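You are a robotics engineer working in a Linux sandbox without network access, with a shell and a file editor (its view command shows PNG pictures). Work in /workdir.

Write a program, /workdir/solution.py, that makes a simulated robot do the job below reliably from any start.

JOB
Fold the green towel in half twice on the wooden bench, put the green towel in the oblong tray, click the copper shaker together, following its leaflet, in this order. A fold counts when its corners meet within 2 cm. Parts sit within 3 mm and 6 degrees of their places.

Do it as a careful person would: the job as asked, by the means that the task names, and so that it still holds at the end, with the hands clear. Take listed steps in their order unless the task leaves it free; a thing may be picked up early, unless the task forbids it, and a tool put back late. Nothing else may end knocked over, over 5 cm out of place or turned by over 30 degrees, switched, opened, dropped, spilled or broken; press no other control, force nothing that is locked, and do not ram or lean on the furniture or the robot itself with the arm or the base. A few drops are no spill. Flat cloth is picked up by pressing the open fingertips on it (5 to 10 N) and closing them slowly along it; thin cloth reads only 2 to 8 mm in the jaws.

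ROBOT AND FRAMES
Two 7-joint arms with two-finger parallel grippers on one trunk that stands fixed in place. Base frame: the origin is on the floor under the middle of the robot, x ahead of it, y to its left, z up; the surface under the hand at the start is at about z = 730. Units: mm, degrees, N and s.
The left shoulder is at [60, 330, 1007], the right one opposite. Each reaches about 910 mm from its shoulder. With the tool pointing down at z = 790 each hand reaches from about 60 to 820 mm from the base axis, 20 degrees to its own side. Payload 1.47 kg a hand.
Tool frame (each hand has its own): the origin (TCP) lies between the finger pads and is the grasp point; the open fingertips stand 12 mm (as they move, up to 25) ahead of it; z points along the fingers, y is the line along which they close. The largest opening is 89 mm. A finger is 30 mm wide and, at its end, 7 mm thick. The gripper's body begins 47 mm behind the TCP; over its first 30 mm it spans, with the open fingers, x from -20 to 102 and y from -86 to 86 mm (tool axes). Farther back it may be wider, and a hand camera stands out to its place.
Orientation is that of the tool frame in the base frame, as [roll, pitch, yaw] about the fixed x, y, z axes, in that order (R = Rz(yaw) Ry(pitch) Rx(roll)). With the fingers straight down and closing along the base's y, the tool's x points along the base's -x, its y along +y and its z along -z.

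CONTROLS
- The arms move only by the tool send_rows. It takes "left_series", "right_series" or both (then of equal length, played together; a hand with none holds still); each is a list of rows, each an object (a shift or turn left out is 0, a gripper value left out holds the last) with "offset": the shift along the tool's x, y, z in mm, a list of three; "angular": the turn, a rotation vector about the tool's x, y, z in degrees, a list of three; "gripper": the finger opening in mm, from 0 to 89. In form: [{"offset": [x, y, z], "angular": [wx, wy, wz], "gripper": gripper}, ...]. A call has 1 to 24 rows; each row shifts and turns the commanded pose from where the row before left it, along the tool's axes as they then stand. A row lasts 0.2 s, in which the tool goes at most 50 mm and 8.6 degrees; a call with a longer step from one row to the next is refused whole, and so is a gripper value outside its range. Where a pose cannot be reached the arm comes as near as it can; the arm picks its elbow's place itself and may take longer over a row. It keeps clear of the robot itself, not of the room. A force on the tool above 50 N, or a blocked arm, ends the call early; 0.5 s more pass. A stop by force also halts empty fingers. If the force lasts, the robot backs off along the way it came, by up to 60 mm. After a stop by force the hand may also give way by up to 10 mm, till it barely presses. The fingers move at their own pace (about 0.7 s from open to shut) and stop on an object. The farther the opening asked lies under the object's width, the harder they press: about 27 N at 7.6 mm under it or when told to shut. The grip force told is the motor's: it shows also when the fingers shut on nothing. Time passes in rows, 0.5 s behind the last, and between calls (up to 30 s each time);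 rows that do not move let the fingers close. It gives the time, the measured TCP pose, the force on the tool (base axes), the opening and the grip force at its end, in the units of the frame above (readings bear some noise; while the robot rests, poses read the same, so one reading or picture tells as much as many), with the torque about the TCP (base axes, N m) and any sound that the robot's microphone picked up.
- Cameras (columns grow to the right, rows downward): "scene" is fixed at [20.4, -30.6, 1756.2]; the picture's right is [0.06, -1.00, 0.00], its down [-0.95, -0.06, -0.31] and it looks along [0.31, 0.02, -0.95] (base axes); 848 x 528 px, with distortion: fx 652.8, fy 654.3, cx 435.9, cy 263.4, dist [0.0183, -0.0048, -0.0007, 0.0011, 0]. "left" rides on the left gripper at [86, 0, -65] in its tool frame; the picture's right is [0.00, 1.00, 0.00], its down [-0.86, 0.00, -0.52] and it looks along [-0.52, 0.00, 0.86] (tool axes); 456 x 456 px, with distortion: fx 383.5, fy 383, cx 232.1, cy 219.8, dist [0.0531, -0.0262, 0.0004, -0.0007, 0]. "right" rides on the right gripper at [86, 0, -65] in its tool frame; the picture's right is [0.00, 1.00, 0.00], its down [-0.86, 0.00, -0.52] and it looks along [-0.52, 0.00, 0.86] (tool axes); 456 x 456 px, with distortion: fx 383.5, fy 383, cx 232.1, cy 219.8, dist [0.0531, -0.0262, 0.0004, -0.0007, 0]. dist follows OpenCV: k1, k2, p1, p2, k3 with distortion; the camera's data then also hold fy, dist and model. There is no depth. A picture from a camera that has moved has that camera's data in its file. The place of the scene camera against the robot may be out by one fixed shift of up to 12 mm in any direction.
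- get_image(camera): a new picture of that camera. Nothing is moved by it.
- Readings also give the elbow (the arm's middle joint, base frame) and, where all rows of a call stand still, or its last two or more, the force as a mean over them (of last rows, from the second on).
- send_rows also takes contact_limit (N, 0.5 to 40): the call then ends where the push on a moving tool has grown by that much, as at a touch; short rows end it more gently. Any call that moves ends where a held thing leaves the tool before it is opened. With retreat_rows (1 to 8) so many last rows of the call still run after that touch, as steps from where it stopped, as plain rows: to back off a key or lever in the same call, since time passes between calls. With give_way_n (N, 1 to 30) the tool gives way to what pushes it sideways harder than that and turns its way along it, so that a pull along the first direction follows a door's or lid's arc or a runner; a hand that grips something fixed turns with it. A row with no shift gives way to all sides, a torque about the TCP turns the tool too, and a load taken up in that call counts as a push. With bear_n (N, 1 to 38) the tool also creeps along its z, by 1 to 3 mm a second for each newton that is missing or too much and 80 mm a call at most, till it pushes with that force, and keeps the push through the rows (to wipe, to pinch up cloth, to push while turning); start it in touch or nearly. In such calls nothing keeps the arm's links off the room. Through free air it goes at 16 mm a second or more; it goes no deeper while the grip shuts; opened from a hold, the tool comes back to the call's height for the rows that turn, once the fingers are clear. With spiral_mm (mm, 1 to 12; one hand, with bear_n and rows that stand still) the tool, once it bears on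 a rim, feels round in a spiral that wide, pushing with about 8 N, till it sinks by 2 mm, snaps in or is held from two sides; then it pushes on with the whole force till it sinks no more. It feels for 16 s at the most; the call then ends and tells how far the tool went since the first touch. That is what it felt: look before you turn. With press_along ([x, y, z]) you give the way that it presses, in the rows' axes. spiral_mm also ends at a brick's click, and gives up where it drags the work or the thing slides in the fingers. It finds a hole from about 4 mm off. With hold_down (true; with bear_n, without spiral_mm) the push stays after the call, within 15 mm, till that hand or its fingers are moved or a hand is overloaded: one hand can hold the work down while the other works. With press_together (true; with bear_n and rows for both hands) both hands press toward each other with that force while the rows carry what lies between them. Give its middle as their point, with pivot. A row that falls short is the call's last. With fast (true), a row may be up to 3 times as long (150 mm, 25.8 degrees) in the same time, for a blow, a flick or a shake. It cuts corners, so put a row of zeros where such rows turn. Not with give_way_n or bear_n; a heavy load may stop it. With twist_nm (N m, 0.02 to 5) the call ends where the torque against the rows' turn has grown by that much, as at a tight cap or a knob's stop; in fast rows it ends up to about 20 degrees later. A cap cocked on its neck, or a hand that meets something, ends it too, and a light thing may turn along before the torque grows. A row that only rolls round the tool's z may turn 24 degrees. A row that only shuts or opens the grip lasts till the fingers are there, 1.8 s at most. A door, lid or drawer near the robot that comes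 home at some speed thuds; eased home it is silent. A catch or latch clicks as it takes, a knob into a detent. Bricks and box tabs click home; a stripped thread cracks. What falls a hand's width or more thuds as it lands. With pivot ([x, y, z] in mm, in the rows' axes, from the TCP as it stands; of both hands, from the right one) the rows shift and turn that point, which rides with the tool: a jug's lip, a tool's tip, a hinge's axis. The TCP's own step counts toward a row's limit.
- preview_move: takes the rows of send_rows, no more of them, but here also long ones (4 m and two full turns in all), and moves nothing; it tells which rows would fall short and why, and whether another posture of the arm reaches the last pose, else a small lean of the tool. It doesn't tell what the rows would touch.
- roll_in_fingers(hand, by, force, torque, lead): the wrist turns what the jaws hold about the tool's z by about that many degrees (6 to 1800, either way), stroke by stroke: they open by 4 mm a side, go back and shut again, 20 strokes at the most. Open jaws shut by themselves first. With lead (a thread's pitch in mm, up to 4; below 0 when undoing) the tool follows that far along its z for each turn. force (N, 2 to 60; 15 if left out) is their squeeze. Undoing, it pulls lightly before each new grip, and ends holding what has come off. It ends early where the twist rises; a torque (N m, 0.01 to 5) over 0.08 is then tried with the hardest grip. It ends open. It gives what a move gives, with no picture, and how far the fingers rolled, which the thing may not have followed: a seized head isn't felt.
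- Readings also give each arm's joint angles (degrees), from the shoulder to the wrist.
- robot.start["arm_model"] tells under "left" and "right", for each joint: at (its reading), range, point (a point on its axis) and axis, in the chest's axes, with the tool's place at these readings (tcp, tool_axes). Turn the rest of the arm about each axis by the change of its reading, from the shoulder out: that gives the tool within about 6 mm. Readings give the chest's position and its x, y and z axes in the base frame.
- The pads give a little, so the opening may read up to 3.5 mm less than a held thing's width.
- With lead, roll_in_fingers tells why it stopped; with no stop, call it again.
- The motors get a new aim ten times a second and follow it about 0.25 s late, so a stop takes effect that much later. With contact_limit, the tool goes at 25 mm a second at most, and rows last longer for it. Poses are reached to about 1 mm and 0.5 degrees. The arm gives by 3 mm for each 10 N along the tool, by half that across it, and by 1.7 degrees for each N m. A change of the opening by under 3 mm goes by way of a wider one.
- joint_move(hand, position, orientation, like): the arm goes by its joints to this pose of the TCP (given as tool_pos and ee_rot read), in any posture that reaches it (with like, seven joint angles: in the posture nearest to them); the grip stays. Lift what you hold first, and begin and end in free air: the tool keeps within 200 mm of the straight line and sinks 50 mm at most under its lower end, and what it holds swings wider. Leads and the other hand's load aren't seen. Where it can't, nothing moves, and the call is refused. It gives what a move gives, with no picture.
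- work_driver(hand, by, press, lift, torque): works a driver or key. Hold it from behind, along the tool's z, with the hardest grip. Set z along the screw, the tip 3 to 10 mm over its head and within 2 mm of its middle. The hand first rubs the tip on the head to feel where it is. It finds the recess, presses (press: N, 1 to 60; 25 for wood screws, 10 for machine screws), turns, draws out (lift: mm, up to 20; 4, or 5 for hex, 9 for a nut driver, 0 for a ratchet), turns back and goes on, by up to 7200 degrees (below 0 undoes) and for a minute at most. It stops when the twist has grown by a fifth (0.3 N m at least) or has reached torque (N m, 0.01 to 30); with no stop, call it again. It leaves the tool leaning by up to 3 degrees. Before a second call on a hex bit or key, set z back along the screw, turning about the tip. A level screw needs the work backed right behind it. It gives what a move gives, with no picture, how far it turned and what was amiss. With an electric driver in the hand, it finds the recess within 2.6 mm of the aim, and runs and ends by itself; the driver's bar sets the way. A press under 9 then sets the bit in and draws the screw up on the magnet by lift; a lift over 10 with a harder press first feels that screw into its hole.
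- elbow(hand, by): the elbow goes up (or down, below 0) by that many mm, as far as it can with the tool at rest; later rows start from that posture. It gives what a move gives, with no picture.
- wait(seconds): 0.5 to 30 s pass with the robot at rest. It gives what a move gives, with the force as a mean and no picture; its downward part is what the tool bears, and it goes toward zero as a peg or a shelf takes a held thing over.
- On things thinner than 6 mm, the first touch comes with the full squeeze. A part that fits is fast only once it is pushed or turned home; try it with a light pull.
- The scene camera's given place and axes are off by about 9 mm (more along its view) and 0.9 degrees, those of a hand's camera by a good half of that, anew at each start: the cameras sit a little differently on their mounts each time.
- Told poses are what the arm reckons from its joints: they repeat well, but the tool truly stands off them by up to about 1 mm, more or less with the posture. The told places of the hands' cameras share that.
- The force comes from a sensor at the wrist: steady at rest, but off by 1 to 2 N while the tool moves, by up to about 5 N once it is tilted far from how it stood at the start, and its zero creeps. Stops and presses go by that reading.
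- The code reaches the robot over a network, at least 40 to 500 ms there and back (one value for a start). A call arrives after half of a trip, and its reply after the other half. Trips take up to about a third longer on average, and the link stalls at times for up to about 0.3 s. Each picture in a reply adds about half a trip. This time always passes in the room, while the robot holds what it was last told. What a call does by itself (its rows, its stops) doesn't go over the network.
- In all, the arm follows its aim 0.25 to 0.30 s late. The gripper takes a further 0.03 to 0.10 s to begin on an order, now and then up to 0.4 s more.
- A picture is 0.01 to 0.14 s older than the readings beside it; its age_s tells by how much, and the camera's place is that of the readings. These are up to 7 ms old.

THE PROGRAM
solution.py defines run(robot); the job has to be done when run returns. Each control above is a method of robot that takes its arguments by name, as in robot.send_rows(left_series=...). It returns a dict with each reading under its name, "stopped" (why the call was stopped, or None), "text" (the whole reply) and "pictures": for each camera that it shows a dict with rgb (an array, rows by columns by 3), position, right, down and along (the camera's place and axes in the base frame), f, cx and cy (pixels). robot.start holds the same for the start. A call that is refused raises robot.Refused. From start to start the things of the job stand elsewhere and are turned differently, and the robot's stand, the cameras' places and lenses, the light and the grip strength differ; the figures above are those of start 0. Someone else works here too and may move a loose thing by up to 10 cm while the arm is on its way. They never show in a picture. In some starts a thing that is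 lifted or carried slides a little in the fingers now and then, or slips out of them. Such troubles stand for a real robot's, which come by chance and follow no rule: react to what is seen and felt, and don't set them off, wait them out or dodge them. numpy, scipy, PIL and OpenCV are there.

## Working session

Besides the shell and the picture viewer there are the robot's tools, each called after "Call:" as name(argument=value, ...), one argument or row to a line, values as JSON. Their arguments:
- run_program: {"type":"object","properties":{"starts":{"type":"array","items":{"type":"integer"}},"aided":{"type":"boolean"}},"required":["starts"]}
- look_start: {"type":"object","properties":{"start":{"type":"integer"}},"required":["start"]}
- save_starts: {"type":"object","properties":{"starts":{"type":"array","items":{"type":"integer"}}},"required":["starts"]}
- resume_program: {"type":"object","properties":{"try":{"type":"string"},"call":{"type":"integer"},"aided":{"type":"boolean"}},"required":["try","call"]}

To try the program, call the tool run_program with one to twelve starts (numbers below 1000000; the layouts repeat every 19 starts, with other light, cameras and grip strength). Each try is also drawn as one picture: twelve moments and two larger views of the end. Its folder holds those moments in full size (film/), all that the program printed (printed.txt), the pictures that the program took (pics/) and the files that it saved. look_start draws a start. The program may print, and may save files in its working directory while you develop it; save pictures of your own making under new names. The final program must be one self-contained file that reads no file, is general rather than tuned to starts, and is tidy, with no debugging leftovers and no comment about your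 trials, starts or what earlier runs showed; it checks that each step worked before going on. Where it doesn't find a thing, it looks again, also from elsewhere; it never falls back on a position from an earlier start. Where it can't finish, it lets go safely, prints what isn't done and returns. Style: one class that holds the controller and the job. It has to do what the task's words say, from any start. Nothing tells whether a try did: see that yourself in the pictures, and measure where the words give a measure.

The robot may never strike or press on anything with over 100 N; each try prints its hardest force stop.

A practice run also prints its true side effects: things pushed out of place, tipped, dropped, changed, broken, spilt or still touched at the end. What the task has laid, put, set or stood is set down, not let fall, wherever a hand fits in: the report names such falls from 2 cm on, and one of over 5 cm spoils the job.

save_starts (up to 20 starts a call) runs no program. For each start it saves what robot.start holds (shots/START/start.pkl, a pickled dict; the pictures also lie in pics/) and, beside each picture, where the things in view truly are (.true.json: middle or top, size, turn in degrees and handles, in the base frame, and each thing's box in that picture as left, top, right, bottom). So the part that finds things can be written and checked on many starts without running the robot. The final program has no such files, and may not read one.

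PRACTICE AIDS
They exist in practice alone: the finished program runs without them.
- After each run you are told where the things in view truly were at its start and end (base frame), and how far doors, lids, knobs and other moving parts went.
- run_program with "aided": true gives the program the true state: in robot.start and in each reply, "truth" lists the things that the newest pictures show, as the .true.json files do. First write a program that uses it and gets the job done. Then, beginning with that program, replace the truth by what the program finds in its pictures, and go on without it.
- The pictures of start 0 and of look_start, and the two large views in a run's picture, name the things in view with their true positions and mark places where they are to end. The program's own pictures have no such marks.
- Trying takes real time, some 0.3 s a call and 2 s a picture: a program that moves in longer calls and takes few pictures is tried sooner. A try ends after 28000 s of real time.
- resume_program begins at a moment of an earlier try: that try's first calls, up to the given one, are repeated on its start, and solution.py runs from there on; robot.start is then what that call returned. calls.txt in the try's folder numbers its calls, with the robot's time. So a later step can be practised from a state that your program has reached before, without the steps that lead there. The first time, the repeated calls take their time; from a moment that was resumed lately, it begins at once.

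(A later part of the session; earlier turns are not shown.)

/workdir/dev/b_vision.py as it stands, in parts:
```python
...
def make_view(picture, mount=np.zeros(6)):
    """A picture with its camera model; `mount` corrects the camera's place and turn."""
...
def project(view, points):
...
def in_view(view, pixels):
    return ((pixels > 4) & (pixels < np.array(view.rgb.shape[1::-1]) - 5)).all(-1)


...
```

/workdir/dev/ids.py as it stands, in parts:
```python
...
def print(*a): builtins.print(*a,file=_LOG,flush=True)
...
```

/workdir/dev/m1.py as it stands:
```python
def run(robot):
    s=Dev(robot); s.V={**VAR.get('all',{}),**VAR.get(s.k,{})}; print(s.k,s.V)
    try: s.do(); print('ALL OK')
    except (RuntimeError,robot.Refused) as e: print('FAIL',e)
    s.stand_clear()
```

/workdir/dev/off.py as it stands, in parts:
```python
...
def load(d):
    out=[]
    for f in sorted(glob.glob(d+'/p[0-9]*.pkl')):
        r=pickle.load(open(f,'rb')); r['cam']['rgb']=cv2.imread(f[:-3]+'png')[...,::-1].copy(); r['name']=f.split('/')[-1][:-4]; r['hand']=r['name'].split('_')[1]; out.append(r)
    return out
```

```bash
cd /workdir/dev; cat h_dev.py m1.py g4.py bd.sh sm.sh mock.py; cat /tmp/fk.py; cat obj.py; cat ed.py
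```

```text
import time, pickle
class Dev(Job):
    npic=0; ncall=0; t0=time.time()
    def __init__(s,robot):
        s.k=start_id(robot)
        if 'arm_model' not in robot.start: robot.start['arm_model']=ARM
        super().__init__(robot); s.truth={}; s.learn(robot.start)
    def learn(s,reply):
        for t in reply.get('truth') or []: s.truth[t['name']]=t
    def tagof(s):
        import sys
        f=sys._getframe(2); n=[]
        while f and len(n)<2:
            if f.f_code.co_name not in('call','move','swing','picture','look','<listcomp>','<dictcomp>'): n.append(f.f_code.co_name)
            f=f.f_back
        return '<'.join(n)
    def call(s,control,**a):
        tag=s.tagof()
        try: reply=super().call(control,**a)
        except s.robot.Refused as e:
            print('REFUSED',tag,control,str(e)[:300]); raise
        s.learn(reply); s.ncall+=1
        if control=='get_image':
            cam=a['camera']; p=dict(reply['pictures'][cam]); s.npic+=1
            name=f'p{s.npic:03d}_{cam}'
            cv2.imwrite(name+'.png',p.pop('rgb')[...,::-1])
            pickle.dump(dict(cam=p,state={k:v for k,v in s.state.items() if k not in('pictures','truth','arm_model')},truth=dict(s.truth),tag=tag,mount=s.mount[cam]),open(name+'.pkl','wb'))
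            print(f'#{s.ncall} PIC',name,tag)
        elif control!='preview_move':
            hs=[h for h in HANDS if h+'_series' in a or a.get('hand')==h]
            L=reply; I=lambda v:[int(round(x)) for x in v]
            print(f"#{s.ncall} [{tag}] {'' if control=='send_rows' else control}{'B' if 'bear_n' in a else ''} t={L['time_s']}",' | '.join(f"{h[0]} {np.round(s.where(h)[:3],1).tolist()} {I(s.where(h)[3:])} F{L[h+'_force']} w{L[h+'_grip_width']} g{L[h+'_grasp_force']} J{I(L[h+'_joint angles'])} M{L[h+'_moment']}" for h in hs))
            ex=[l for l in L['text'].split('\n') if not l.startswith(("left_","right_","chest","time_s","left joints","right joints"))]
            if ex: print('    !!',' / '.join(ex)[:500])
        return reply
    def corners(s):
        return np.array(s.truth['green towel']['own_corners'],float) if 'green towel' in s.truth else np.zeros((4,3))
    def note(s,tag):
        if 'green towel' not in s.truth: return 0
        if not any(t['name']=='green towel' for t in s.state.get('truth') or []): tag+='(stale)'
        t=s.truth['green towel']; C=s.corners(); d=max(np.linalg.norm(a-b) for a in C for b in C); e=max(distance(a,b) for a in C for b in C)
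        I=lambda v:[int(round(x)) for x in v]
        print('  towel',tag,'NL',I(C[1]),'FL-NL',I(C[0]-C[1]),'NR-NL',I(C[2]-C[1]),'FR-NR',I(C[3]-C[2]),'top',int(t.get('top_z',0)),'open',t['lies_open'],'span',round(d),round(e))
        return d
    def pt(s,tag,*ps):
        o=[]
        for p in ps:
            t=s.truth.get(NAMES[p.name])
            if t: o.append(f"{p.name} {[int(x) for x in t['centre'][:2]+t['foot_top_z']]} t{t['tilt']}"+(f" err{(s.places[p.name]-t['centre'][:2]).round(1).tolist()}" if tag[:2] in('si','su') else ''))
        print('  parts',tag,' | '.join(o))
    V={}; dropped=()
    def bring_part(s,part,top,around,clearing):
        n=s.V.get('tip',{}).get(part.name,0)
        if n:
            if not {part.name,top.name}<=set(s.places): s.find_parts(top,around)
            pts=s.obstacles(top,part); here=s.places[part.name]; out=s.azimuth('right',here); spot=clearing+[0,-70]; az=s.azimuth('right',spot)
            g=max((waist_grasp(part,0,here,h,-28) for h in out+np.arange(-120,121,15)),key=lambda p:min(room(p,part.size+18,pts),20)-abs(p[3]-out)/30)
            for i in range(n):
                s.rise(['right']); s.swing('right',pose(g,950,g[3],g[4:])); r=waist_grasp(part,(100,180)[i],spot,az,72)
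                if s.pick(part,g,False):
                    s.move({'right':[(p,None) for p in(shifted(g,z=8),pose(g,900,g[3]),pose(r,900,az),shifted(r,z=40))]},step=20); s.lower(shifted(r,z=-15),3,3)
                s.let_go(part); s.pt('INJECT',part); g=waist_grasp(part,91,np.array(s.truth[NAMES[part.name]]['centre'][:2]),az,-21)
            s.places={}
        return super().bring_part(part,top,around,clearing)
    def drop(s,part,way):
        how=s.V.get('drop',{}).get(part.name)
        if how is None or part.name in s.dropped: return way
        s.dropped+=(part.name,); g=way[0]
        if how==0: pts=[(p,None) for p in way[:2]]+[((way[1]*2+way[2])/3,None),(way[2],89),(way[2],89)]
        else:
            a=pose(g,g[2]+110,g[3],lean(g[3],how)); pts=[(g,None),(pose(g,a[2],g[3]),None),(a,None),(a,89),(a,89)]
        s.move({'right':pts},step=20); s.move({'right':[(s.where('right'),part.size-20)]*6}); s.pt('INJECT',part)
        return [s.where('right')]
    def note_tray(s,t):
        if 'tray' in s.truth: print('  tray err',(t.middle-s.truth['tray']['top'][:2]).round(),round(bearing(t.ahead)-wrap(s.truth['tray']['yaw']+90,180)),s.truth['tray']['top'][:2])
    def bias(s,part): return s.V.get('off',0)*direction(s.k*47+PARTS.index(part)*100)
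def DBG(*a): print('   dbg',*[np.round(x,2) if not isinstance(x,str) else x for x in a])
NAMES=dict(boot='shaker boot',tin='shaker tin',strainer='strainer',dome='shaker dome',cap='shaker cap')
FF=0.8; TWIST=0
def run(robot):
    s=Dev(robot); s.V={**VAR.get('all',{}),**VAR.get(s.k,{})}; print(s.k,s.V)
    try: s.do(); print('ALL OK')
    except (RuntimeError,robot.Refused) as e: print('FAIL',e)
    s.stand_clear()
def run(robot):
    s=Dev(robot); s.V=VAR; s.mount['right']=np.array(VAR['mount']); middle=np.array(VAR['middle'])
    try: s.build_shaker(middle-[0,345],middle); print('ALL OK')
    except (RuntimeError,robot.Refused) as e: print('FAIL',e)
    s.stand_clear()
#!/bin/bash
cd /workdir/dev; (cat a_geom.py b_vision.py b2_parts.py c_ctrl.py d_towel.py e_shaker.py f_main.py ids_gen.py armgen.py h_dev.py; echo "VAR=$2"; cat $1) > ../solution.py; python3 -m py_compile ../solution.py
python3 lint.py ../solution.py
#!/bin/bash
# sm.sh RUN regex [starts]: matching log lines, compact
cd /workdir; R=$1; X=$2; shift 2; L="$@"; [ -z "$L" ] && L=$(ls -d runs/${R}_* | sed 's/.*start//')
for k in $L; do echo "== $k"; grep -E "$X" runs/${R}_start$k/log.txt | sed -E 's/, /,/g; s/^ +(towel|dbg|parts) / /; s/ open [0-9.]+//; s/FL-NL |NR-NL |FR-NR |NL //g; s/ top / z/; s/ span / s/; s/ J\[.*//; s/ +/ /g' | cut -c1-${W:-130}; done
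"""Crude stand-in robot: integrates rows, replays saved pictures nearest in pose. Only to catch exceptions."""
import sys,runpy,pickle,numpy as np,os,glob
from scipy.spatial.transform import Rotation as R
sys.path.insert(0,'/workdir/dev'); from off import load
class Robot:
    class Refused(Exception): pass
    def __init__(s,k,dirs):
        s.start=pickle.load(open(f'/workdir/shots/{k}/start.pkl','rb')); s.P=[r for d in dirs for r in load(d)]
        s.s={a:b for a,b in s.start.items() if a not in('pictures','arm_model')}; s.s.update(stopped=None,text='',truth=list(s.P[-1]['truth'].values())); s.n=0; s.i=-1
    def r(s):
        s.n+=1; assert s.n<3000; return dict(s.s)
    def send_rows(s,**a):
        L={len(v) for k,v in a.items() if k.endswith('series')}; assert len(L)==1 and 0<max(L)<=24,L
        for h in('left','right'):
            for row in a.get(h+'_series',[]):
                assert np.linalg.norm(row['offset'])<=50 and np.linalg.norm(row['angular'])<=8.6 and 0<=row.get('gripper',0)<=89,row
                q=R.from_euler('xyz',s.s[h+'_ee_rot'],degrees=True)
                s.s[h+'_tool_pos']=(s.s[h+'_tool_pos']+q.apply(row['offset'])).tolist(); s.s[h+'_ee_rot']=(q*R.from_rotvec(row['angular'],degrees=True)).as_euler('xyz',degrees=True).tolist()
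                if 'gripper' in row: g=row['gripper']; s.s[h+'_grip_width']={38:57,43:63,14:33,0:4}.get(g,g); s.s[h+'_grasp_force']=20*(g in(38,43,14,0))
        return s.r()
    def joint_move(s,hand,position,orientation,like=None):
        s.s[hand+'_tool_pos']=position; s.s[hand+'_ee_rot']=orientation; return s.r()
    def wait(s,seconds): return s.r()
    def get_image(s,camera):
        C=[(i,r) for i,r in enumerate(s.P) if r['hand']==camera]
        def d(x):
            i,r=x; pen=0.01*((i-s.i-1)%1000)
            if camera=='scene': return pen
            t=r['state']; return pen+np.linalg.norm(np.subtract(t[camera+'_tool_pos'],s.s[camera+'_tool_pos']))+100*(R.from_euler('xyz',t[camera+'_ee_rot'],degrees=True).inv()*R.from_euler('xyz',s.s[camera+'_ee_rot'],degrees=True)).magnitude()
        if camera=='scene' and s.n>20: p=dict(s.start['pictures'][camera]); p['rgb']=0*p['rgb']; return dict(s.r(),pictures={camera:p})
        if not C: return dict(s.r(),pictures={camera:s.start['pictures'][camera]})
        s.i,r=min(C,key=d); s.s['truth']=list(r['truth'].values())
        return dict(s.r(),pictures={camera:r['cam']})
os.makedirs('/tmp/mock',exist_ok=True); os.chdir('/tmp/mock')
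k=sys.argv[1]; rb=Robot(k,[f'/workdir/runs/{x}_start{k}' for x in sys.argv[2:]])
runpy.run_path('/workdir/solution.py')['run'](rb); print('mock calls',rb.n)
import pickle,numpy as np
from scipy.spatial.transform import Rotation
m=pickle.load(open('/workdir/shots/7/start.pkl','rb'))['arm_model']['right']
def fk(a):
    P=np.array(m['point']+[m['tcp']],float); A=np.array(m['axis'],float)
    for k in reversed(range(7)):
        t=Rotation.from_rotvec(np.array(m['axis'][k])/np.linalg.norm(m['axis'][k])*(a[k]-m['at'][k]),degrees=True)
        P[k:]=m['point'][k]+t.apply(P[k:]-m['point'][k]); A[k:]=t.apply(A[k:])
    return P+[0,0,1007.1],A
if __name__=='__main__':
    print(m['range'])
    for a in ([0,20,0,100,0,60,0],[36,56,11,125,0,-71,-10]):
        P,A=fk(a); print(np.c_[P[:7].round(),A.round(1)].tolist(),P[7].round())
    for a in ([55,58,-18,128,2,-75,16],[31,54,12,130,0,-76,-11],[68,64,-27,126,4,-76,26]): print(fk(a)[0][4:].round().tolist())
import glob,pickle,sys
last=None
for f in sorted(glob.glob('/workdir/runs/'+sys.argv[1]+'/p[0-9]*.pkl')):
    r=pickle.load(open(f,'rb')); t=r['truth'].get(sys.argv[2])
    v=t and (t.get('centre',t.get('top')),t.get('yaw'),t.get('tilt'))
    if v!=last: print(f.split('/')[-1][:-4],r['tag'],v); last=v
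def sub(f,*prs):
    s=open(f).read()
    for a,b in zip(prs[::2],prs[1::2]):
        assert a in s,(f,a); s=s.replace(a,b)
    open(f,'w').write(s)
```

```bash
cd /workdir/dev; cat ws.sh; for r in 027 028 029 031; do echo "--- $r"; ./ws.sh $r; done
```

```text
#!/bin/bash
# ws.sh RUN: jaw widths at pinches/lifts, rest and inside measures
for d in /workdir/runs/$1_*; do echo -n "${d##*start}: "; grep -oE "towel (pinched|lifted) w[^N]*|dbg (rest|inside) [-0-9.]+|FAIL.*|ALL OK" $d/log.txt | sed 's/towel //; s/inched w//; s/ifted w//; s/dbg //' | tr '\n' ' ' | tr -s ' '; echo; done
--- 027
0: 
14: 
16: 
2: 
4: 
5: 
7: 
9: 
--- 028
1: p[2.9, 2.9] p[8.0] rest -36.05 p[7.2] l4.8 inside 2.04 p[7.7] l4.0 inside -0.87 FAIL the boot and the tin are not both seen upright 
12: p[2.8, 2.8] FAIL the two layers of the towel's end do not come into the jaws 
13: p[3.2, 3.2] p[10.8] rest -35.71 p[7.5] l4.0 inside -17.51 FAIL the boot and the tin are not both seen upright 
15: p[3.1, 2.7] p[8.0] rest -61.76 p[7.1] l4.4 inside -19.38 FAIL the tin does not go into its place 
17: p[3.4, 3.0] p[10.6] rest -27.69 p[10.3] rest -25.13 p[4.2] rest -38.14 FAIL the corners of the second fold do not meet 
18: p[3.6, 3.6] p[0.0] p[10.8] rest -60.98 p[9.1] l7.2 inside -9.97 FAIL the cap does not go into its place 
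3: p[3.3, 3.5] p[7.3] rest -40.76 p[5.5] l4.4 inside -19.5 FAIL the tin does not go into its place 
6: p[2.7, 3.9] p[8.2] rest -40.82 p[11.3] l11.3 inside -16.05 ALL OK 
--- 029
1: p[2.9, 2.9] p[10.9] p[4.0] rest 14.32 p[5.1] rest 69.31 p[3.5] l3.5 inside 291.83 p[7.7] l5.1 inside -12.71 ALL OK 
10: p[4.3, 1.9] p[4.3, 8.1] p[2.5, 8.1] FAIL the corners of the first fold do not meet 
11: p[3.8, 4.5] p[9.9] p[6.7] rest 44.05 p[11.2] l10.2 inside -12.83 ALL OK 
12: p[2.8, 3.2] p[6.4] rest 40.16 p[7.6] l7.1 inside -16.97 ALL OK 
17: p[4.2, 2.7] p[9.5] p[11.8] p[5.7] rest 18.38 p[4.2] rest 72.5 p[6.1] l5.3 inside -13.75 ALL OK 
18: p[4.4, 4.0] p[6.5] rest 39.36 p[7.2] l6.1 inside -5.31 ALL OK 
8: p[2.7, 2.4] p[8.3] rest 55.76 p[4.1] l4.1 inside -16.0 ALL OK 
9: p[4.3, 3.6] p[6.9] rest 46.49 p[10.8] l10.8 inside 3.25 p[6.9] l3.2 inside 1.12 ALL OK 
--- 031
1: p[3.2, 2.9] p[6.4] rest 999 p[6.4] l6.4 inside -15.27 FAIL the cap does not go into its place 
10: p[2.8, 2.8] FAIL the corners of the first fold do not meet 
14: p[2.8, 2.8] p[7.1] rest 999 p[3.7] l3.7 inside 274.9 p[6.5] l4.7 inside -15.65 ALL OK 
16: p[3.5, 4.0] p[6.4] rest 999 p[5.1] l5.1 inside -19.7 ALL OK 
17: p[3.4, 2.7] p[8.4] rest 999 p[10.3] l10.3 inside 273.71 p[11.8] l11.8 inside 276.61 p[12.5] l12.5 inside 278.31 p[12.5] l11.8 inside 0.21 ALL OK 
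7: p[4.0, 4.0] p[11.2] p[10.0] p[4.8] rest 999 p[6.4] l6.0 inside -17.5 FAIL the cap does not go into its place 
```

```bash
cd /workdir/dev; W=110 ./sm.sh 031 'towel' 17 7; ls ../runs/031_start17 | grep png | tr '\n' ' '; cat crop.py off.py
```

```text
== 17
#4 PIC p001_scene find_towel<do
#26 [view_from_above<survey_towel] joint_move t=52.0 r [499.3,-39.7,1121.7] [0,0,-28] F[-0.2,0.1,-0.1] w88.9 g
#27 PIC p012_right view_from_above<survey_towel
 pinched w[3.4,2.7] [427,171,731] [283,-7,9] [-1,-423,0] [284,20,7] z746 s504 504
 over [414,171,731] [65,-5,48] [0,-423,0] [73,21,50] z789 s426 423
 down [414,170,731] [43,-3,10] [5,-422,0] [49,14,13] z752 s422 422
 opened [413,170,731] [-3,0,11] [6,-423,0] [-4,8,11] z748 s423 423
 FOLD1 [415,169,731] [-5,1,6] [4,-421,0] [-5,6,6] z746 s422 422
#45 [view_from_above<survey_towel] joint_move t=91.0 l [434.5,-42.6,1121.8] [0,0,-28] F[0.4,0.1,-0.2] w88.5 g0
#46 PIC p015_left view_from_above<survey_towel
#48 [slide<shift_towel] joint_move t=95.5 r [483.0,-178.4,909.9] [91,0,0] F[-0.1,-0.3,0.1] w79.4 g0.1
#49 [slide<shift_towel] joint_move t=97.6 l [478.7,98.2,910.0] [-89,0,0] F[0.2,0.0,0.1] w88.5 g0.2
#52 [slide<shift_towel] B t=103.2 l [488.6,118.1,750.8] [-89,0,0] F[-0.4,-0.8,4.3] w69.9 g1.2
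 slid [10. 20.] [425,188,731] [-6,1,6] [5,-422,0] [-6,7,6] z745 s423 423
#56 [view_from_above<survey_towel] joint_move t=112.0 l [435.8,-29.0,1121.8] [0,0,-28] F[0.0,0.0,-0.1] w88.5 g
#57 PIC p016_left view_from_above<survey_towel
#60 [view_from_above<survey_towel] joint_move t=120.1 r [435.8,-29.9,1122.1] [0,0,-28] F[-0.1,-0.3,0.0] w88.5 
#61 PIC p017_right view_from_above<survey_towel
 pinched w[8.4] [424,184,731] [-5,1,6] [23,-404,11] [-4,3,11] z765 s406 406
 lifted [424,184,731] [-5,1,6] [14,-330,64] [-4,-1,12] z824 s340 332
 down [425,188,731] [-6,1,3] [14,-51,17] [-4,0,12] z783 s60 56
 opened [425,189,731] [-6,0,2] [9,-6,21] [-7,11,-14] z760 s25 16
 FOLD2 [429,185,731] [-6,1,1] [6,1,10] [-6,5,-6] z749 s15 12
#89 [view_from_above<survey_towel] joint_move t=179.2 l [440.3,77.2,971.9] [0,0,-28] F[0.4,-0.1,-0.2] w88.5 g0
#90 PIC p020_left view_from_above<survey_towel
 slid [127. -45.] [524,-30,731] [-1,-6,1] [-1,6,10] [-5,-5,-6] z749 s15 12
#100 [view_from_above<survey_towel] joint_move t=199.2 l [569.2,37.9,972.3] [0,0,-28] F[0.1,-0.1,-0.1] w88.5 g
#101 PIC p022_left view_from_above<survey_towel
 pinched w[10.3] [529,-33,731] [-1,-6,2] [-1,4,10] [-5,-4,-5] z772 s13 10
 lifted w10.3 [529,-33,731] [-1,-6,2] [-1,4,10] [-5,-4,-5] z772 s13 10
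 down [526,-35,731] [-1,-6,2] [-1,4,7] [-5,-4,-3] z772 s11 10
 opened [525,-35,731] [0,-6,2] [0,5,11] [-5,-5,-7] z754 s14 11
 TRAY [525,-35,731] [0,-6,2] [0,5,11] [-5,-5,-7] z754 s14 11
#110 [view_from_above<survey_towel] joint_move t=216.6 l [570.3,35.2,971.3] [0,0,-28] F[0.1,0.1,0.0] w88.9 g0.
#111 PIC p023_left view_from_above<survey_towel
 pinched w[11.8] [527,-32,731] [-1,-5,2] [0,4,12] [-5,-2,-6] z769 s13 9
 lifted w11.8 [527,-32,731] [-1,-5,2] [0,4,12] [-5,-2,-6] z769 s13 9
 down [526,-34,731] [-2,-6,2] [0,4,12] [-6,-3,-7] z771 s14 10
 opened [527,-36,731] [-1,-6,2] [0,4,10] [-6,-3,-6] z755 s13 10
 TRAY [527,-36,731] [-1,-6,2] [0,4,10] [-6,-3,-6] z755 s13 10
#122 [view_from_above<survey_towel] joint_move t=238.7 l [585.3,12.1,971.7] [0,0,-28] F[0.3,-0.1,0.3] w88.9 g0
#123 PIC p025_left view_from_above<survey_towel
 pinched w[12.5] [534,-41,731] [-2,-6,2] [1,-1,5] [-6,1,-1] z769 s7 7
 lifted w12.5 [534,-41,731] [-2,-6,2] [1,-1,5] [-6,1,-1] z769 s7 7
 down [532,-43,731] [-1,-6,1] [1,0,6] [-6,0,-2] z770 s8 7
 opened [531,-41,731] [-1,-6,1] [1,2,8] [-6,-2,-5] z760 s11 8
 TRAY [531,-41,731] [-1,-6,1] [1,2,8] [-6,-2,-5] z760 s11 8
#134 [view_from_above<survey_towel] joint_move t=260.7 l [567.4,-5.7,971.5] [0,0,-28] F[0.2,-0.4,0.1] w88.5 g0
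#135 PIC p027_left view_from_above<survey_towel
 pinched w[12.5] [536,-44,731] [-2,-6,2] [0,0,7] [-5,-1,-4] z770 s8 6
 lifted w11.8 [533,-42,731] [-2,-6,4] [0,10,5] [-6,-1,-1] z807 s16 16
 down [531,231,743] [0,22,-6] [2,40,0] [-6,-2,-4] z779 s40 40
 opened [532,231,743] [-1,22,-5] [1,40,0] [-6,-2,-4] z774 s40 40
 TRAY [532,231,743] [-1,22,-5] [1,40,0] [-6,-2,-4] z774 s40 40
#149 [view_from_above<survey_towel] joint_move t=292.7 l [569.7,314.9,972.0] [0,0,-28] F[0.0,-0.1,0.5] w88.5 g
#150 PIC p029_left view_from_above<survey_towel
== 7
#4 PIC p001_scene find_towel<do
#26 [view_from_above<survey_towel] joint_move t=59.5 r [474.5,112.5,1122.4] [0,0,-28] F[0.2,-0.4,-0.3] w88.8 g
#27 PIC p012_right view_from_above<survey_towel
#28 [slide<shift_towel] joint_move t=63.1 r [431.5,-3.0,910.0] [85,0,0] F[-0.4,-0.5,0.2] w88.8 g0.0
#29 [slide<shift_towel] joint_move t=65.3 l [460.6,275.7,909.1] [-95,0,0] F[0.5,0.4,0.0] w88.8 g0.0
#32 [slide<shift_towel] B t=71.3 l [455.2,268.2,750.0] [-95,0,0] F[0.8,0.9,5.3] w70.5 g1.6
 slid [-6. -8.] [387,347,731] [298,-22,0] [-37,-421,0] [299,-22,1] z732 s521 521
#36 [view_from_above<survey_towel] joint_move t=80.3 r [454.5,120.4,1121.9] [0,0,-28] F[0.0,-0.3,-0.3] w88.8 g
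#37 PIC p013_right view_from_above<survey_towel
 pinched w[4.0,4.0] [392,347,731] [279,-31,11] [-37,-421,0] [284,-5,8] z747 s502 502
 over [375,347,731] [64,-9,50] [-35,-421,0] [76,13,52] z790 s427 424
 down [374,347,731] [41,-7,11] [-29,-422,0] [50,8,14] z752 s423 423
 opened [374,347,731] [-5,-1,11] [-29,-422,0] [-2,6,11] z747 s423 423
 FOLD1 [376,346,731] [-8,0,7] [-29,-421,0] [-4,6,6] z746 s422 422
#55 [view_from_above<survey_towel] joint_move t=125.1 l [380.3,127.8,1122.4] [0,0,-28] F[0.4,0.5,0.5] w88.4 g0
#56 PIC p016_left view_from_above<survey_towel
 pinched w[11.2] [374,342,731] [-7,0,7] [-11,-411,3] [1,6,28] z762 s411 411
 down [374,342,731] [-7,0,7] [-12,-408,0] [1,3,29] z763 s408 408
 opened [374,342,731] [-7,0,7] [-21,-418,0] [-2,5,7] z751 s419 419
#65 [view_from_above<survey_towel] joint_move t=145.7 l [369.4,124.4,1121.8] [0,0,-28] F[0.3,0.2,0.6] w88.8 g0
#66 PIC p017_left view_from_above<survey_towel
 pinched w[10.0] [374,342,731] [-7,0,7] [-6,-414,5] [-3,5,21] z768 s414 414
 down [374,342,731] [-7,0,7] [1,-418,0] [-4,7,22] z764 s418 418
 opened [374,342,731] [-7,0,7] [-11,-420,0] [-6,4,9] z753 s420 420
#75 [view_from_above<survey_towel] joint_move t=166.6 l [369.8,123.6,1121.6] [0,0,-28] F[0.1,0.3,0.3] w88.8 g0
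#76 PIC p018_left view_from_above<survey_towel
 pinched w[4.8] [373,340,731] [-8,0,7] [9,-413,1] [-5,7,28] z762 s413 413
 lifted [373,340,731] [-8,0,7] [15,-351,62] [-13,26,38] z831 s357 352
 down [373,342,731] [-8,1,4] [0,-72,9] [1,-2,20] z772 s80 76
 opened [373,342,731] [-8,1,1] [-8,-18,18] [-2,16,-12] z759 s27 20
 FOLD2 [374,339,731] [-8,0,1] [-12,-15,8] [-1,13,-7] z748 s21 19
#103 [view_from_above<survey_towel] joint_move t=228.7 l [379.4,227.9,971.7] [0,0,-28] F[0.3,0.1,0.6] w88.8 g0
#104 PIC p021_left view_from_above<survey_towel
 slid [ 32. -63.] [359,111,731] [0,-8,1] [14,-12,8] [-12,-1,-7] z748 s20 18
#114 [view_from_above<survey_towel] joint_move t=251.4 l [411.6,170.4,972.8] [0,0,-28] F[0.0,0.1,0.5] w88.8 g0
#115 PIC p023_left view_from_above<survey_towel
 pinched w[6.4] [366,106,731] [0,-8,1] [14,-13,8] [-12,0,-7] z771 s21 19
 lifted w6.0 [363,118,731] [-1,-8,1] [15,-13,8] [-13,0,-6] z808 s21 20
 down [373,399,735] [-4,2,1] [11,-2,8] [-12,0,-5] z777 s17 16
 opened [373,399,735] [-4,2,1] [10,-2,9] [-12,0,-6] z770 s17 15
 TRAY [373,399,735] [-4,2,1] [10,-2,9] [-12,0,-6] z770 s17 15
#127 [view_from_above<survey_towel] joint_move t=281.6 l [419.1,469.2,972.0] [0,0,-28] F[0.1,0.3,0.9] w88.4 g0
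#128 PIC p024_left view_from_above<survey_towel
film.png p001_scene.png p002_left.png p003_left.png p004_left.png p005_left.png p006_right.png p007_right.png p008_right.png p009_right.png p010_right.png p011_right.png p012_right.png p013_left.png p014_right.png p015_left.png p016_left.png p017_right.png p018_scene.png p019_scene.png p020_left.png p021_left.png p022_left.png p023_left.png p024_left.png p025_left.png p026_left.png p027_left.png p028_left.png p029_left.png p030_left.png p031_right.png p032_right.png p033_right.png p034_right.png p035_right.png p036_right.png p037_right.png p038_right.png p039_right.png p040_right.png p041_right.png p042_right.png p043_right.png p044_right.png p045_right.png p046_right.png p047_right.png p048_right.png p049_right.png p050_right.png p051_right.png p052_right.png import sys,pickle,cv2,numpy as np
exec(''.join(open('/workdir/dev/'+f).read() for f in('a_geom.py','b_vision.py')))
def crop(f,W=300,R=170,hand=None):
    im=cv2.imread(f); r=pickle.load(open(f[:-3]+'pkl','rb'))
    if 'scene' in f:
        r['cam']['rgb']=im; v=make_view(r['cam']); c=np.array(r['truth']['green towel']['centre'],float)
        if hand: c=(c+2*np.array(min((r['state'][h+'_tool_pos'] for h in HANDS),key=lambda p:np.linalg.norm(p-c))))/3-[0,0,20]
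        px=project(v,c); z=W/2/(v.matrix[0,0]*R/((c-v.position)@v.frame[:,2]))
        im=cv2.warpAffine(im,np.array([[z,0,W/2-z*px[0]],[0,z,W/2-z*px[1]]]),(W,W),flags=cv2.INTER_CUBIC)
    else: im=cv2.resize(im,(W,W),interpolation=cv2.INTER_AREA)
    im=cv2.convertScaleAbs(im,alpha=min(2,200/np.percentile(im,97)))
    cv2.putText(im,f.split('start')[1][:-4],(3,12),0,.4,(0,255,255),1); return im
if __name__=='__main__':
    cols,W,R=map(int,sys.argv[1:4]); ims=[crop(f,W,R,True) for f in sys.argv[4:]]
    while len(ims)%cols: ims.append(0*ims[0])
    cv2.imwrite('/workdir/my/a.png',np.vstack([np.hstack(ims[k:k+cols]) for k in range(0,len(ims),cols)]))
import glob,pickle,cv2,numpy as np,sys
def load(d):
    out=[]
    for f in sorted(glob.glob(d+'/p[0-9]*.pkl')):
        r=pickle.load(open(f,'rb')); r['cam']['rgb']=cv2.imread(f[:-3]+'png')[...,::-1].copy(); r['name']=f.split('/')[-1][:-4]; r['hand']=r['name'].split('_')[1]; out.append(r)
    return out
```

```bash
cd /workdir/dev; cat > tr.py <<'E'
"""tr.py RUN...: transfer statistics"""
import re,sys,glob,numpy as np
def P(l):
    v=[eval(x) for x in re.findall(r'(?:NL|NR) (\[[^\]]*\])',l)]; NL,FL,NR,FR=map(np.array,v); return FL,NR,NR+FR,int(re.search(r'top (\d+)',l)[1]),int(l.split()[-2])
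for r in sys.argv[1:]:
  for d in sorted(glob.glob(f'/workdir/runs/{r}_*')):
    L=open(d+'/log.txt').read().split('\n'); on=False; o=''; w=''
    for l in L:
        if 'slide<lay_in_tray' in l or 'TRANSFER' in l: on=True
        if not on: continue
        if l.startswith('#') and ' w' in l: pw=w; w=re.search(r' w([\d.]+)',l); w=w and w[1]
        if 'dbg try' in l: o+=' '+l.split('try')[1].replace(' ','')
        if not l.startswith('  towel'): continue
        if 'slid' in l: a=P(l); o+=f' s{a[4]}'
        if 'pinched' in l: o+=' |p'+re.search(r'w\[([\d.]+)',l)[1]
        if 'lifted' in l: o+=' l'+re.search(r'w([\d.]+)',l)[1]
        if 'down' in l: o+=f' d{w}'
        if 'TRAY' in l: b=P(l); o+=f' dy{[int(b[k][1]-a[k][1]) for k in (0,2,1)]} z{b[3]} s{b[4]}'.replace(', ',','); a=b
    if o: print(d.split('/')[-1].replace('start',''),o)
E
python3 tr.py 028 029 031; cat f5.py; W=100 ./sm.sh 027 'towel (pinched|lifted|TRAY|turn|slid|ROT|FOLD2)|^[0-9]+ \{' | cut -c1-100 | head -80
```

```text
028_1  s23 |p7.2 l4.8 d4.8 dy[17,15,15] z765 s22 |p7.7 l4.0 d4.8 dy[2,5,4] z774 s22
028_13  s11 |p7.5 l4.0 d4.0 dy[10,8,10] z774 s17
028_15  s18 |p7.1 l4.4 d4.4 dy[17,19,18] z775 s22
028_18  s38 |p9.1 l7.2 d7.2 dy[17,19,25] z776 s46
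028_3  s14 |p5.5 l4.4 d4.4 dy[10,16,17] z772 s16
028_6  s13 |p11.3 l11.3 d11.3 dy[17,17,20] z778 s14
029_1  s27 |p3.5 l3.5 d3.5 dy[-1,-3,-5] z753 s29 |p7.7 l5.1 d5.1 dy[10,13,13] z774 s17
029_11  s37 |p11.2 l10.2 d10.2 dy[11,18,22] z775 s34
029_12  s12 |p7.6 l7.1 d7.1 dy[11,11,11] z761 s10
029_17  s101 |p6.1 l5.3 d5.3 dy[5,-35,6] z773 s102
029_18  s19 |p7.2 l6.1 d6.1 dy[12,9,7] z777 s14
029_8  s32 |p4.1 l4.1 d4.1 dy[10,12,13] z776 s33
029_9  s18 |p10.8 l10.8 d10.8 dy[9,22,42] z771 s32 |p6.9 l3.2 d3.2 dy[-3,-2,-3] z781 s31
031_1  s12 |p6.4 l6.4 d6.4 dy[4,2,4] z770 s9
031_14  s15 |p3.7 l3.7 d3.7 dy[-1,1,-1] z767 s15 |p6.5 l4.7 d4.7 dy[10,13,9] z789 s14
031_16  s12 |p5.1 l5.1 d5.1 dy[3,5,1] z774 s8
031_17  s15 |p10.3 l10.3 d8.4 dy[0,-1,-1] z754 s14 |p11.8 l11.8 d11.0 dy[0,1,-1] z755 s13 |p12.5 l12.5 d12.5 dy[0,-1,-2] z760 s11 |p12.5 l11.8 d11.8 dy[28,38,38] z774 s40
031_7  s20 |p6.4 l6.0 d6.0 dy[10,11,10] z770 s17
def near_corner(s,h,guess,way):
    t=see_towel(s.look(h),guess,span=200)
    if t is None: return guess
    o=t.outline[np.linalg.norm(t.outline-guess,axis=1)<40]
    return o[np.argmax(o@way)] if len(o) else guess
def run(robot):
    s=Dev(robot); k=s.k
    V=dict(D1=38,in1=55,r1=dict(left=-10,right=-5),H1=70,p1=1,tS=3,D2=40,in2=65,r2=-5,H2=95,p2=1,D3=36,lift=50,lane=0,F3=8,t3=3,low3=9)
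    V.update(VAR.get(k,{})); print(k,VAR.get(k))
    s.rise(HANDS,330); s.park('right'); s.park('left')
    c=see_towel(s.look('scene'),(550,0),span=1400,scale=3.0); T=c.middle
    s.calibrate('left',T); s.park('left'); s.calibrate('right',T)
    c=see_towel(s.look('right'),T); s.note('flat'); T0=c.middle
    E={h:edge_point(c,corner(c,1,l)-l*c.left*V['in1'],c.ahead) for h,l in SIDE.items()}
    HD={h:bearing(-l*c.left) for h,l in SIDE.items()}
    for h in ('right','left'): s.swing(h,pose(E[h]-c.ahead*70,980,HD[h]))
    s.pinch({h:(E[h],c.ahead,HD[h]) for h in HANDS},V['D1']); s.note(f"pinched1 w{s.width('left')},{s.width('right')}")
    off={h:-l*c.left*V['in1']+c.ahead*(V['D1']+V['r1'][h]+(corner(c,1,l)-E[h])@c.ahead)+c.left*5 for h,l in SIDE.items()}
    N={h:corner(c,-1,l) for h,l in SIDE.items()}
    s.turn_over({h:N[h]+off[h]+c.ahead*18 for h in HANDS},V['H1'],30,V['p1']); s.note('over')
    N={h:near_corner(s,h,N[h],l*c.left-c.ahead) for h,l in SIDE.items()}; C=s.corners()
    print('  towel errs',(N['left']-C[1,:2]).round(),(N['right']-C[2,:2]).round())
    s.lay({h:N[h]+off[h] for h in HANDS},-c.ahead,44,BENCH_Z+8)
    s.spread({h:(N[h]-l*c.left*(V['in1']-15)+c.ahead*2,-c.ahead,HD[h]) for h,l in SIDE.items()},80,tilt=V['tS']); s.note('FOLD1')
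    s.rise(HANDS); T=c.middle-c.ahead*75
    h='left'; s.park('right'); c=s.survey_towel(h,T,z=733)
    n=-c.left; hd=bearing(c.ahead)
    e=edge_point(c,corner(c,-1,-1)+c.ahead*V['in2'],n)
    s.swing(h,pose(e-n*20,930,hd))
    s.pinch({h:(e,n,hd)},V['D2'],8,0.5); s.note(f'pinched2 w{s.width(h)}')
    K=corner(c,-1,1); off=c.ahead*(V['in2']-1)+n*(V['D2']+V['r2']+(corner(c,-1,-1)-e)@n)
    s.turn_over({h:K+off+n*20},V['H2'],40,V['p2']); s.note('over')
    K=near_corner(s,h,K,c.left-c.ahead); print('  towel errs',(K-s.corners()[1,:2]).round())
    s.lay({h:K+off},-n,44,BENCH_Z+14); s.look(h)
    for lane in (V['in2'],25,125):
        s.spread({h:(K+c.ahead*lane+n*6,-n,hd)},84,BENCH_Z+5,V['tS']); d=s.note('FOLD2' if lane==125 else 'spread')
    T=T+c.left*105
    c=s.survey_towel(h,T,300,736)
    s.view_from_above(h,T+[60,200],480)
    tr=s.truth['tray']; M=np.array(tr['top'][:2]); a=direction(wrap(tr['yaw']+90,180)); u=across(a)
    turn=90+bearing(a)-bearing(c.ahead)
    G=M-u*290; out=s.azimuth(h,(G+c.middle)/2)
    s.slide(h,pose(c.middle,0,out-turn/2),pose(G,0,out+turn/2)); s.note('ROT')
    c=s.survey_towel(h,G,300,736); D=V['D3']; n=c.left
    e=edge_point(c,c.middle-c.ahead*V['lane'],n); W=(e-edge_point(c,e,-n))@n; L=W-D
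    s.swing(h,pose(e-n*40,900,bearing(c.ahead)))
    s.pinch({h:(e,n,bearing(c.ahead))},D,V['F3'],V['t3']); s.note(f"pinched3 w{s.width(h)}"); s.look(h)
    M2=M-a*V['lane']; end=M2+u*(L-W/2-3); w=s.where(h); z=BENCH_Z+tips(0)+V['lift']
    s.move({h:[(pose(w,z,bearing(a)),0),(pose(M2-u*75,z,bearing(a)),0)]},step=10); s.note(f'rim w{s.width(h)}'); s.look('scene')
    s.move({h:[(pose(end-u*30,z,bearing(a)),0)]},step=10)
    s.lay({h:end},u,44,TRAY_FLOOR_Z+V['low3']); s.note('TRAY')
    c=s.survey_towel(h,M,300,740); print('  towel tray',(s.truth['tray']['top'][:2]-M).round(),'off',((c.middle-M)@np.c_[a,u]).round(),c.size.round(),round(bearing(c.ahead)-bearing(a)))
== 0
0 {'D3': 26}
 pinched1 w2.8,2.8 [270,248,731] [284,-17,4] [-10,-423,0] [284,14,5] z745 s501 501
 pinched2 w6.8 [256,242,731] [-3,1,6] [7,-414,4] [9,13,28] z765 s415 415
 FOLD2 [258,243,731] [-4,1,2] [-10,-2,7] [0,5,-4] z750 s12 10
 ROT [275,22,731] [-2,-4,2] [2,-10,7] [-6,-1,-4] z750 s12 12
 pinched3 w6.8 [283,11,731] [-1,-4,2] [3,-10,7] [-5,-1,-5] z750 s13 11
 TRAY [380,116,736] [-4,-3,5] [-105,181,3] [-8,-1,-4] z779 s213 213
== 14
14 {'D3': 46,'F3': 10,'t3': 1}
 pinched1 w2.8,2.8 [323,312,731] [276,-15,10] [-13,-423,0] [285,8,11] z747 s500 500
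 pinched2 w4.3 [306,304,731] [-4,-2,6] [11,-413,0] [3,2,5] z752 s413 413
 FOLD2 [308,299,731] [-4,-1,1] [-9,5,5] [7,15,-3] z762 s21 21
 ROT [400,63,731] [1,-3,1] [-4,-9,5] [-16,6,-4] z762 s21 21
 pinched3 w8.7 [403,65,731] [2,-4,1] [-5,-12,4] [-15,9,-2] z767 s22 22
 TRAY [396,351,735] [-2,-1,1] [-10,-2,5] [-13,6,-2] z773 s24 23
== 16
16 {'D3': 36,'F3': 10,'t3': 0}
 pinched1 w2.9,2.9 [369,348,731] [280,-12,10] [-10,-423,0] [285,14,6] z746 s503 503
 pinched2 w8.3 [348,343,731] [-1,0,6] [15,-412,9] [0,13,22] z762 s412 412
 FOLD2 [349,345,731] [-1,1,2] [-9,3,6] [-2,1,-5] z754 s12 12
 ROT [437,111,731] [-1,-1,2] [-4,-9,6] [-1,-2,-5] z754 s12 12
 pinched3 w7.2 [442,111,731] [-1,-1,2] [-3,-11,5] [-2,-1,-4] z777 s13 13
 TRAY [456,370,737] [-4,17,-2] [-5,14,5] [-3,-2,-5] z766 s18 17
== 2
2 {'D3': 32,'lift': 38}
 pinched1 w3.2,3.6 [367,247,731] [277,-12,12] [-8,-423,0] [285,13,5] z746 s500 500
 pinched2 w8.8 [350,242,731] [-2,1,5] [16,-414,4] [0,6,23] z762 s415 415
 FOLD2 [354,243,731] [-3,1,1] [-10,-2,5] [-2,3,-3] z754 s12 12
 ROT [382,14,731] [-1,-2,1] [2,-9,5] [-3,-2,-3] z753 s11 11
 pinched3 w4.8 [383,10,731] [-1,-3,2] [2,-10,5] [-3,-1,-3] z754 s11 11
 TRAY [483,107,741] [-11,-5,0] [-81,172,-4] [-4,-5,-2] z778 s190 190
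== 4
4 {'D3': 40}
 pinched1 w4.0,4.4 [316,246,731] [278,-12,12] [-7,-423,0] [283,16,11] z747 s500 500
 pinched2 w7.2 [302,244,731] [-2,4,6] [14,-414,8] [-1,12,25] z767 s418 418
 FOLD2 [304,245,731] [-2,4,2] [-11,-3,8] [-1,5,-8] z749 s14 12
 ROT [309,13,731] [-4,-2,2] [2,-11,7] [-5,-1,-7] z748 s13 12
 pinched3 w4.8 [308,17,731] [-5,-2,2] [2,-13,7] [-6,-1,-7] z763 s15 15
 TRAY [328,290,735] [-8,4,0] [-2,-2,8] [-6,-1,-6] z765 s12 9
== 5
5 {'D3': 46,'lift': 38}
 pinched1 w2.4,2.7 [378,253,731] [278,-8,10] [-3,-423,0] [282,19,5] z746 s501 501
 pinched2 w9.9 [358,248,731] [1,2,7] [17,-414,1] [12,6,26] z758 s416 416
 FOLD2 [353,265,731] [0,1,1] [5,-176,0] [-13,164,3] z757 s177 177
 ROT [378,30,731] [-1,0,1] [173,-18,0] [-162,9,3] z757 s175 175
 pinched3 w4.1 [381,28,731] [-2,0,2] [173,-21,0] [-163,12,2] z765 s176 176
 TRAY [391,286,735] [-3,11,2] [165,-9,0] [-156,11,2] z765 s169 169
== 7
7 {'D3': 32,'lane': 25}
 pinched1 w3.6,4.8 [398,355,731] [277,-32,11] [-37,-421,0] [285,-6,9] z746 s500 500
 pinched2 w8.8 [379,352,731] [-3,0,5] [-14,-413,5] [6,15,28] z764 s413 413
 FOLD2 [382,352,731] [-4,1,1] [-12,-6,7] [1,5,-5] z751 s15 13
 ROT [359,120,731] [-1,-5,1] [7,-13,7] [-5,1,-5] z751 s16 15
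 pinched3 w5.6 [353,127,731] [-1,-4,1] [6,-14,6] [-5,2,-4] z765 s16 15
 TRAY [352,411,735] [-7,7,1] [-2,-2,7] [-4,1,-4] z779 s12 10
== 9
9 {'D3': 40,'lane': 25,'lift': 60}
 pinched1 w3.6,4.3 [403,306,731] [276,-19,11] [-20,-423,0] [283,7,9] z747 s501 501
 pinched2 w7.6 [379,302,731] [-2,-1,7] [3,-414,5] [8,13,27] z763 s414 414
 FOLD2 [380,300,731] [-2,-1,1] [-11,-7,6] [2,4,-4] z758 s14 13
 ROT [447,65,731] [0,-2,1] [7,-11,6] [-4,2,-4] z758 s14 13
 pinched3 w6.9 [448,68,731] [0,-4,1] [6,-14,6] [-4,2,-4] z762 s16 15
 TRAY [450,324,736] [-5,27,0] [1,23,6] [-4,-1,-4] z773 s27 27
```

```bash
cd /workdir/dev
for k in 16 1 14 7; do grep -E 'towel (TRAY|FOLD2)' ../runs/031_start$k/log.txt; done; python3 - <<'E'
import glob,pickle,subprocess
fs=[]
for k in (16,1,14,7,17):
    L=[f for f in sorted(glob.glob(f'/workdir/runs/031_start{k}/p0*left.pkl')) if 'survey' in pickle.load(open(f,'rb'))['tag']]
    fs.append(L[-1][:-3]+'png')
    if k==17: fs.append(L[-4][:-3]+'png')
print(pickle.load(open(L[-1],'rb'))['truth']['green towel'])
subprocess.run(['python3','crop.py','3','400','170']+fs)
E
```

```text
  towel FOLD2 NL [354, 337, 731] FL-NL [-6, -2, 1] NR-NL [-4, 0, 8] FR-NR [-8, -2, -6] top 759 open 0.27 span 12 12
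  towel TRAY NL [454, 393, 735] FL-NL [-1, -4, 2] NR-NL [0, -3, 7] FR-NR [0, -4, -4] top 774 open 0.25 span 8 7
  towel FOLD2 NL [371, 236, 731] FL-NL [-7, -1, 1] NR-NL [-6, -8, 7] FR-NR [1, 6, -4] top 754 open 0.27 span 12 10
  towel TRAY NL [436, 294, 735] FL-NL [-2, -3, 2] NR-NL [5, -2, 7] FR-NR [-6, -1, -4] top 770 open 0.24 span 9 7
  towel FOLD2 NL [286, 303, 731] FL-NL [-13, 2, 1] NR-NL [0, 1, 9] FR-NR [-7, 8, -7] top 754 open 0.27 span 15 13
  towel TRAY NL [404, 48, 731] FL-NL [-2, -14, 1] NR-NL [0, -1, 9] FR-NR [-7, -5, -7] top 767 open 0.26 span 15 14
  towel TRAY NL [391, 348, 735] FL-NL [-9, -4, 6] NR-NL [-2, 8, 10] FR-NR [-8, -1, -7] top 789 open 0.24 span 14 14
  towel FOLD2 NL [374, 339, 731] FL-NL [-8, 0, 1] NR-NL [-12, -15, 8] FR-NR [-1, 13, -7] top 748 open 0.28 span 21 19
  towel TRAY NL [373, 399, 735] FL-NL [-4, 2, 1] NR-NL [10, -2, 9] FR-NR [-12, 0, -6] top 770 open 0.25 span 17 15
{'name': 'green towel', 'centre': [624.0, 321.0, 745.0], 'corners': [[537.0, 396.0, 745.0], [532.0, 231.0, 743.0], [721.0, 244.0, 749.0], [700.0, 390.0, 736.0]], 'top_z': 774.0, 'own_corners': [[531.0, 253.0, 738.0], [532.0, 231.0, 743.0], [533.0, 271.0, 743.0], [527.0, 269.0, 739.0]], 'lies_open': 0.26}
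```

View /workdir/my/a.png

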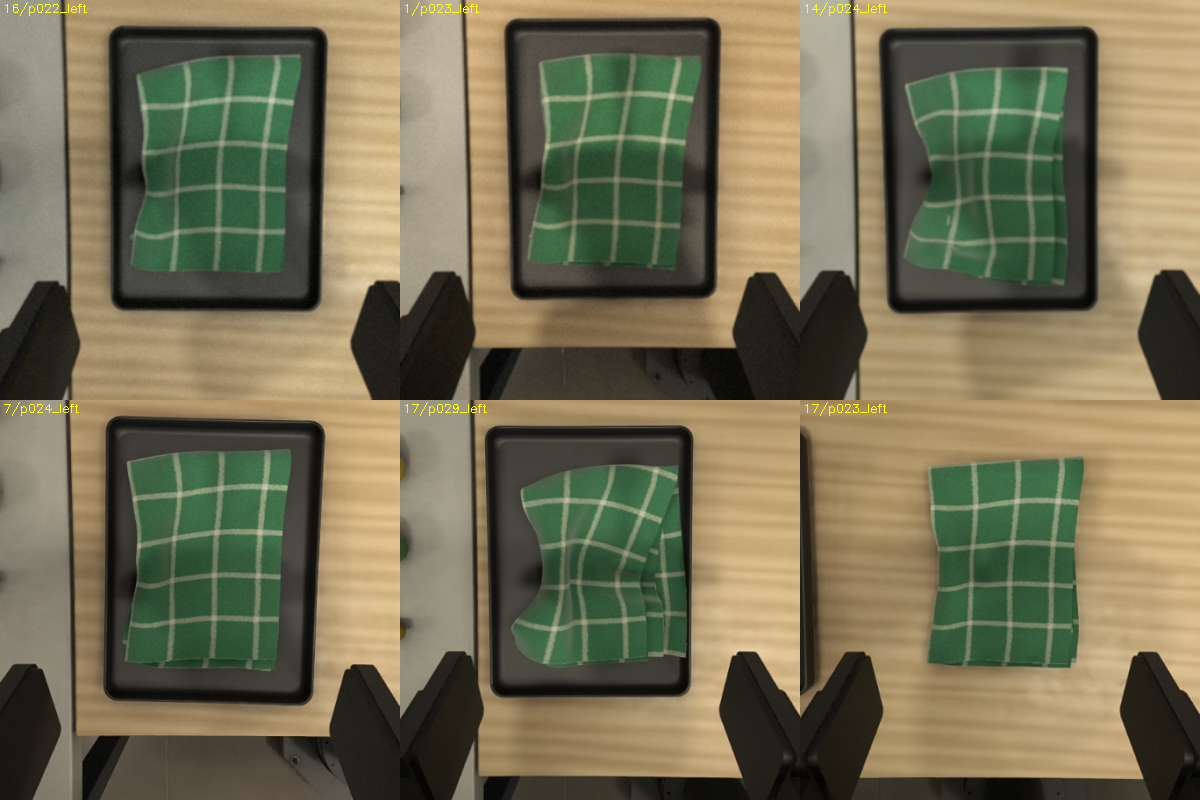

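```bash
cd /workdir/dev; W=150 ./sm.sh 031 'towel|tray|dbg pull|PIC|slide' 10 | sed -n 1,60p | grep -v calibrate | cut -c1-140; python3 obj.py 031_start10 tray; python3 - <<'E'
import cv2,numpy as np,pickle
def DBG(*a):pass
exec(''.join(open('/workdir/dev/'+f).read() for f in('a_geom.py','b_vision.py','b2_parts.py')))
from off import load
P=load('/workdir/runs/031_start10'); ims=[]
for r in P:
    v=make_view(r['cam'],r['mount']); px=project(v,np.array([565,308,735.]))
    if in_view(v,px) and r['name'][:4] in('p001','p002','p003','p004','p005','p012','p013','p007'):
        z=1.6*((np.array([565,308,735.])-v.position)@v.frame[:,2])/v.matrix[0,0]
        im=cv2.warpAffine(v.rgb[...,::-1],np.array([[z,0,150-z*px[0]],[0,z,150-z*px[1]]]),(300,300),flags=cv2.INTER_CUBIC); cv2.putText(im,r['name'],(3,12),0,.4,(0,255,255)); ims.append(im)
while len(ims)%4: ims.append(0*ims[0])
cv2.imwrite('/workdir/my/a.png',np.vstack([np.hstack(ims[k:k+4]) for k in range(0,len(ims),4)]))
E
```

```text
== 10
#4 PIC p001_scene find_towel<do
#11 [view_from_above<find_tray] joint_move t=22.1 l [398.5,417.8,1082.0] [0,0,-28] F[0.0,-1.2,1.5] w88.7 g0.1
#12 PIC p005_left view_from_above<find_tray
 tray 0.75
 tray err [ 0. -1.] -1 [432.0,408.0]
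#21 PIC p009_right view_from_above<find_parts
#23 PIC p010_right view_from_above<find_parts
#25 PIC p011_right view_from_above<find_parts
#26 [view_from_above<survey_towel] joint_move t=55.9 r [390.9,88.0,1122.5] [0,0,-28] F[-0.6,0.0,0.3] w88.7 g0.0
#27 PIC p012_right view_from_above<survey_towel
 pull -109.9 -9.0 [ -0.54 -20.49]
#28 [slide<shift_towel] joint_move t=59.5 r [374.5,-37.1,909.8] [89,0,0] F[0.1,0.2,0.5] w88.7 g0.1
#29 [slide<shift_towel] joint_move t=61.4 l [378.2,241.5,909.5] [-91,0,0] F[-0.2,-1.0,0.2] w88.7 g0.0
#30 [touch<slide] t=63.4 l [378.5,242.1,762.6] [-91,0,0] F[-0.2,-1.0,0.4] w70.1 g0.0
#31 [touch<slide] B t=66.0 l [379.4,241.0,750.3] [-91,0,0] F[-1.1,-0.3,5.6] w70.4 g1.4
#32 [slide<shift_towel] B t=67.4 l [378.6,222.2,750.2] [-91,0,0] F[0.1,0.6,4.8] w70.4 g0.7
#33 [rise<slide] t=69.3 l [376.8,222.1,948.2] [-91,0,0] F[-0.1,-0.6,0.2] w70.1 g0.1
 slid [ -1. -20.] [313,295,731] [289,18,2] [-4,-417,0] [296,18,1] z737 s524 524
#36 [view_from_above<survey_towel] joint_move t=76.1 r [392.5,77.2,1122.1] [0,0,-28] F[-0.8,0.0,0.3] w88.7 g0.1
#37 PIC p013_right view_from_above<survey_towel
 pinched w[2.8,2.8] [313,295,731] [278,10,11] [-2,-416,0] [282,33,8] z745 s510 510
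 over [299,289,731] [69,-32,22] [4,-417,0] [75,23,48] z789 s417 417
#44 PIC p014_left sight_corner<first_fold
#45 PIC p015_right sight_corner<first_fold
 down [297,288,731] [30,-27,1] [6,-417,0] [61,17,10] z760 s417 417
 opened [297,288,731] [21,-15,11] [6,-417,0] [9,6,9] z760 s417 417
 FOLD1 [299,289,731] [20,-16,13] [4,-418,0] [9,6,9] z756 s418 418
#53 [view_from_above<survey_towel] joint_move t=114.5 l [324.8,97.4,1122.4] [0,0,-28] F[0.0,-1.1,1.5] w88.3 g0.0
#54 PIC p016_left view_from_above<survey_towel
p001_scene find_towel<do ([432.0, 408.0, 734.0], -91.0, None)
p014_left sight_corner<first_fold ([326.0, 392.0, 737.0], -125.0, None)
p016_left view_from_above<survey_towel ([328.0, 390.0, 735.0], -125.0, None)
```

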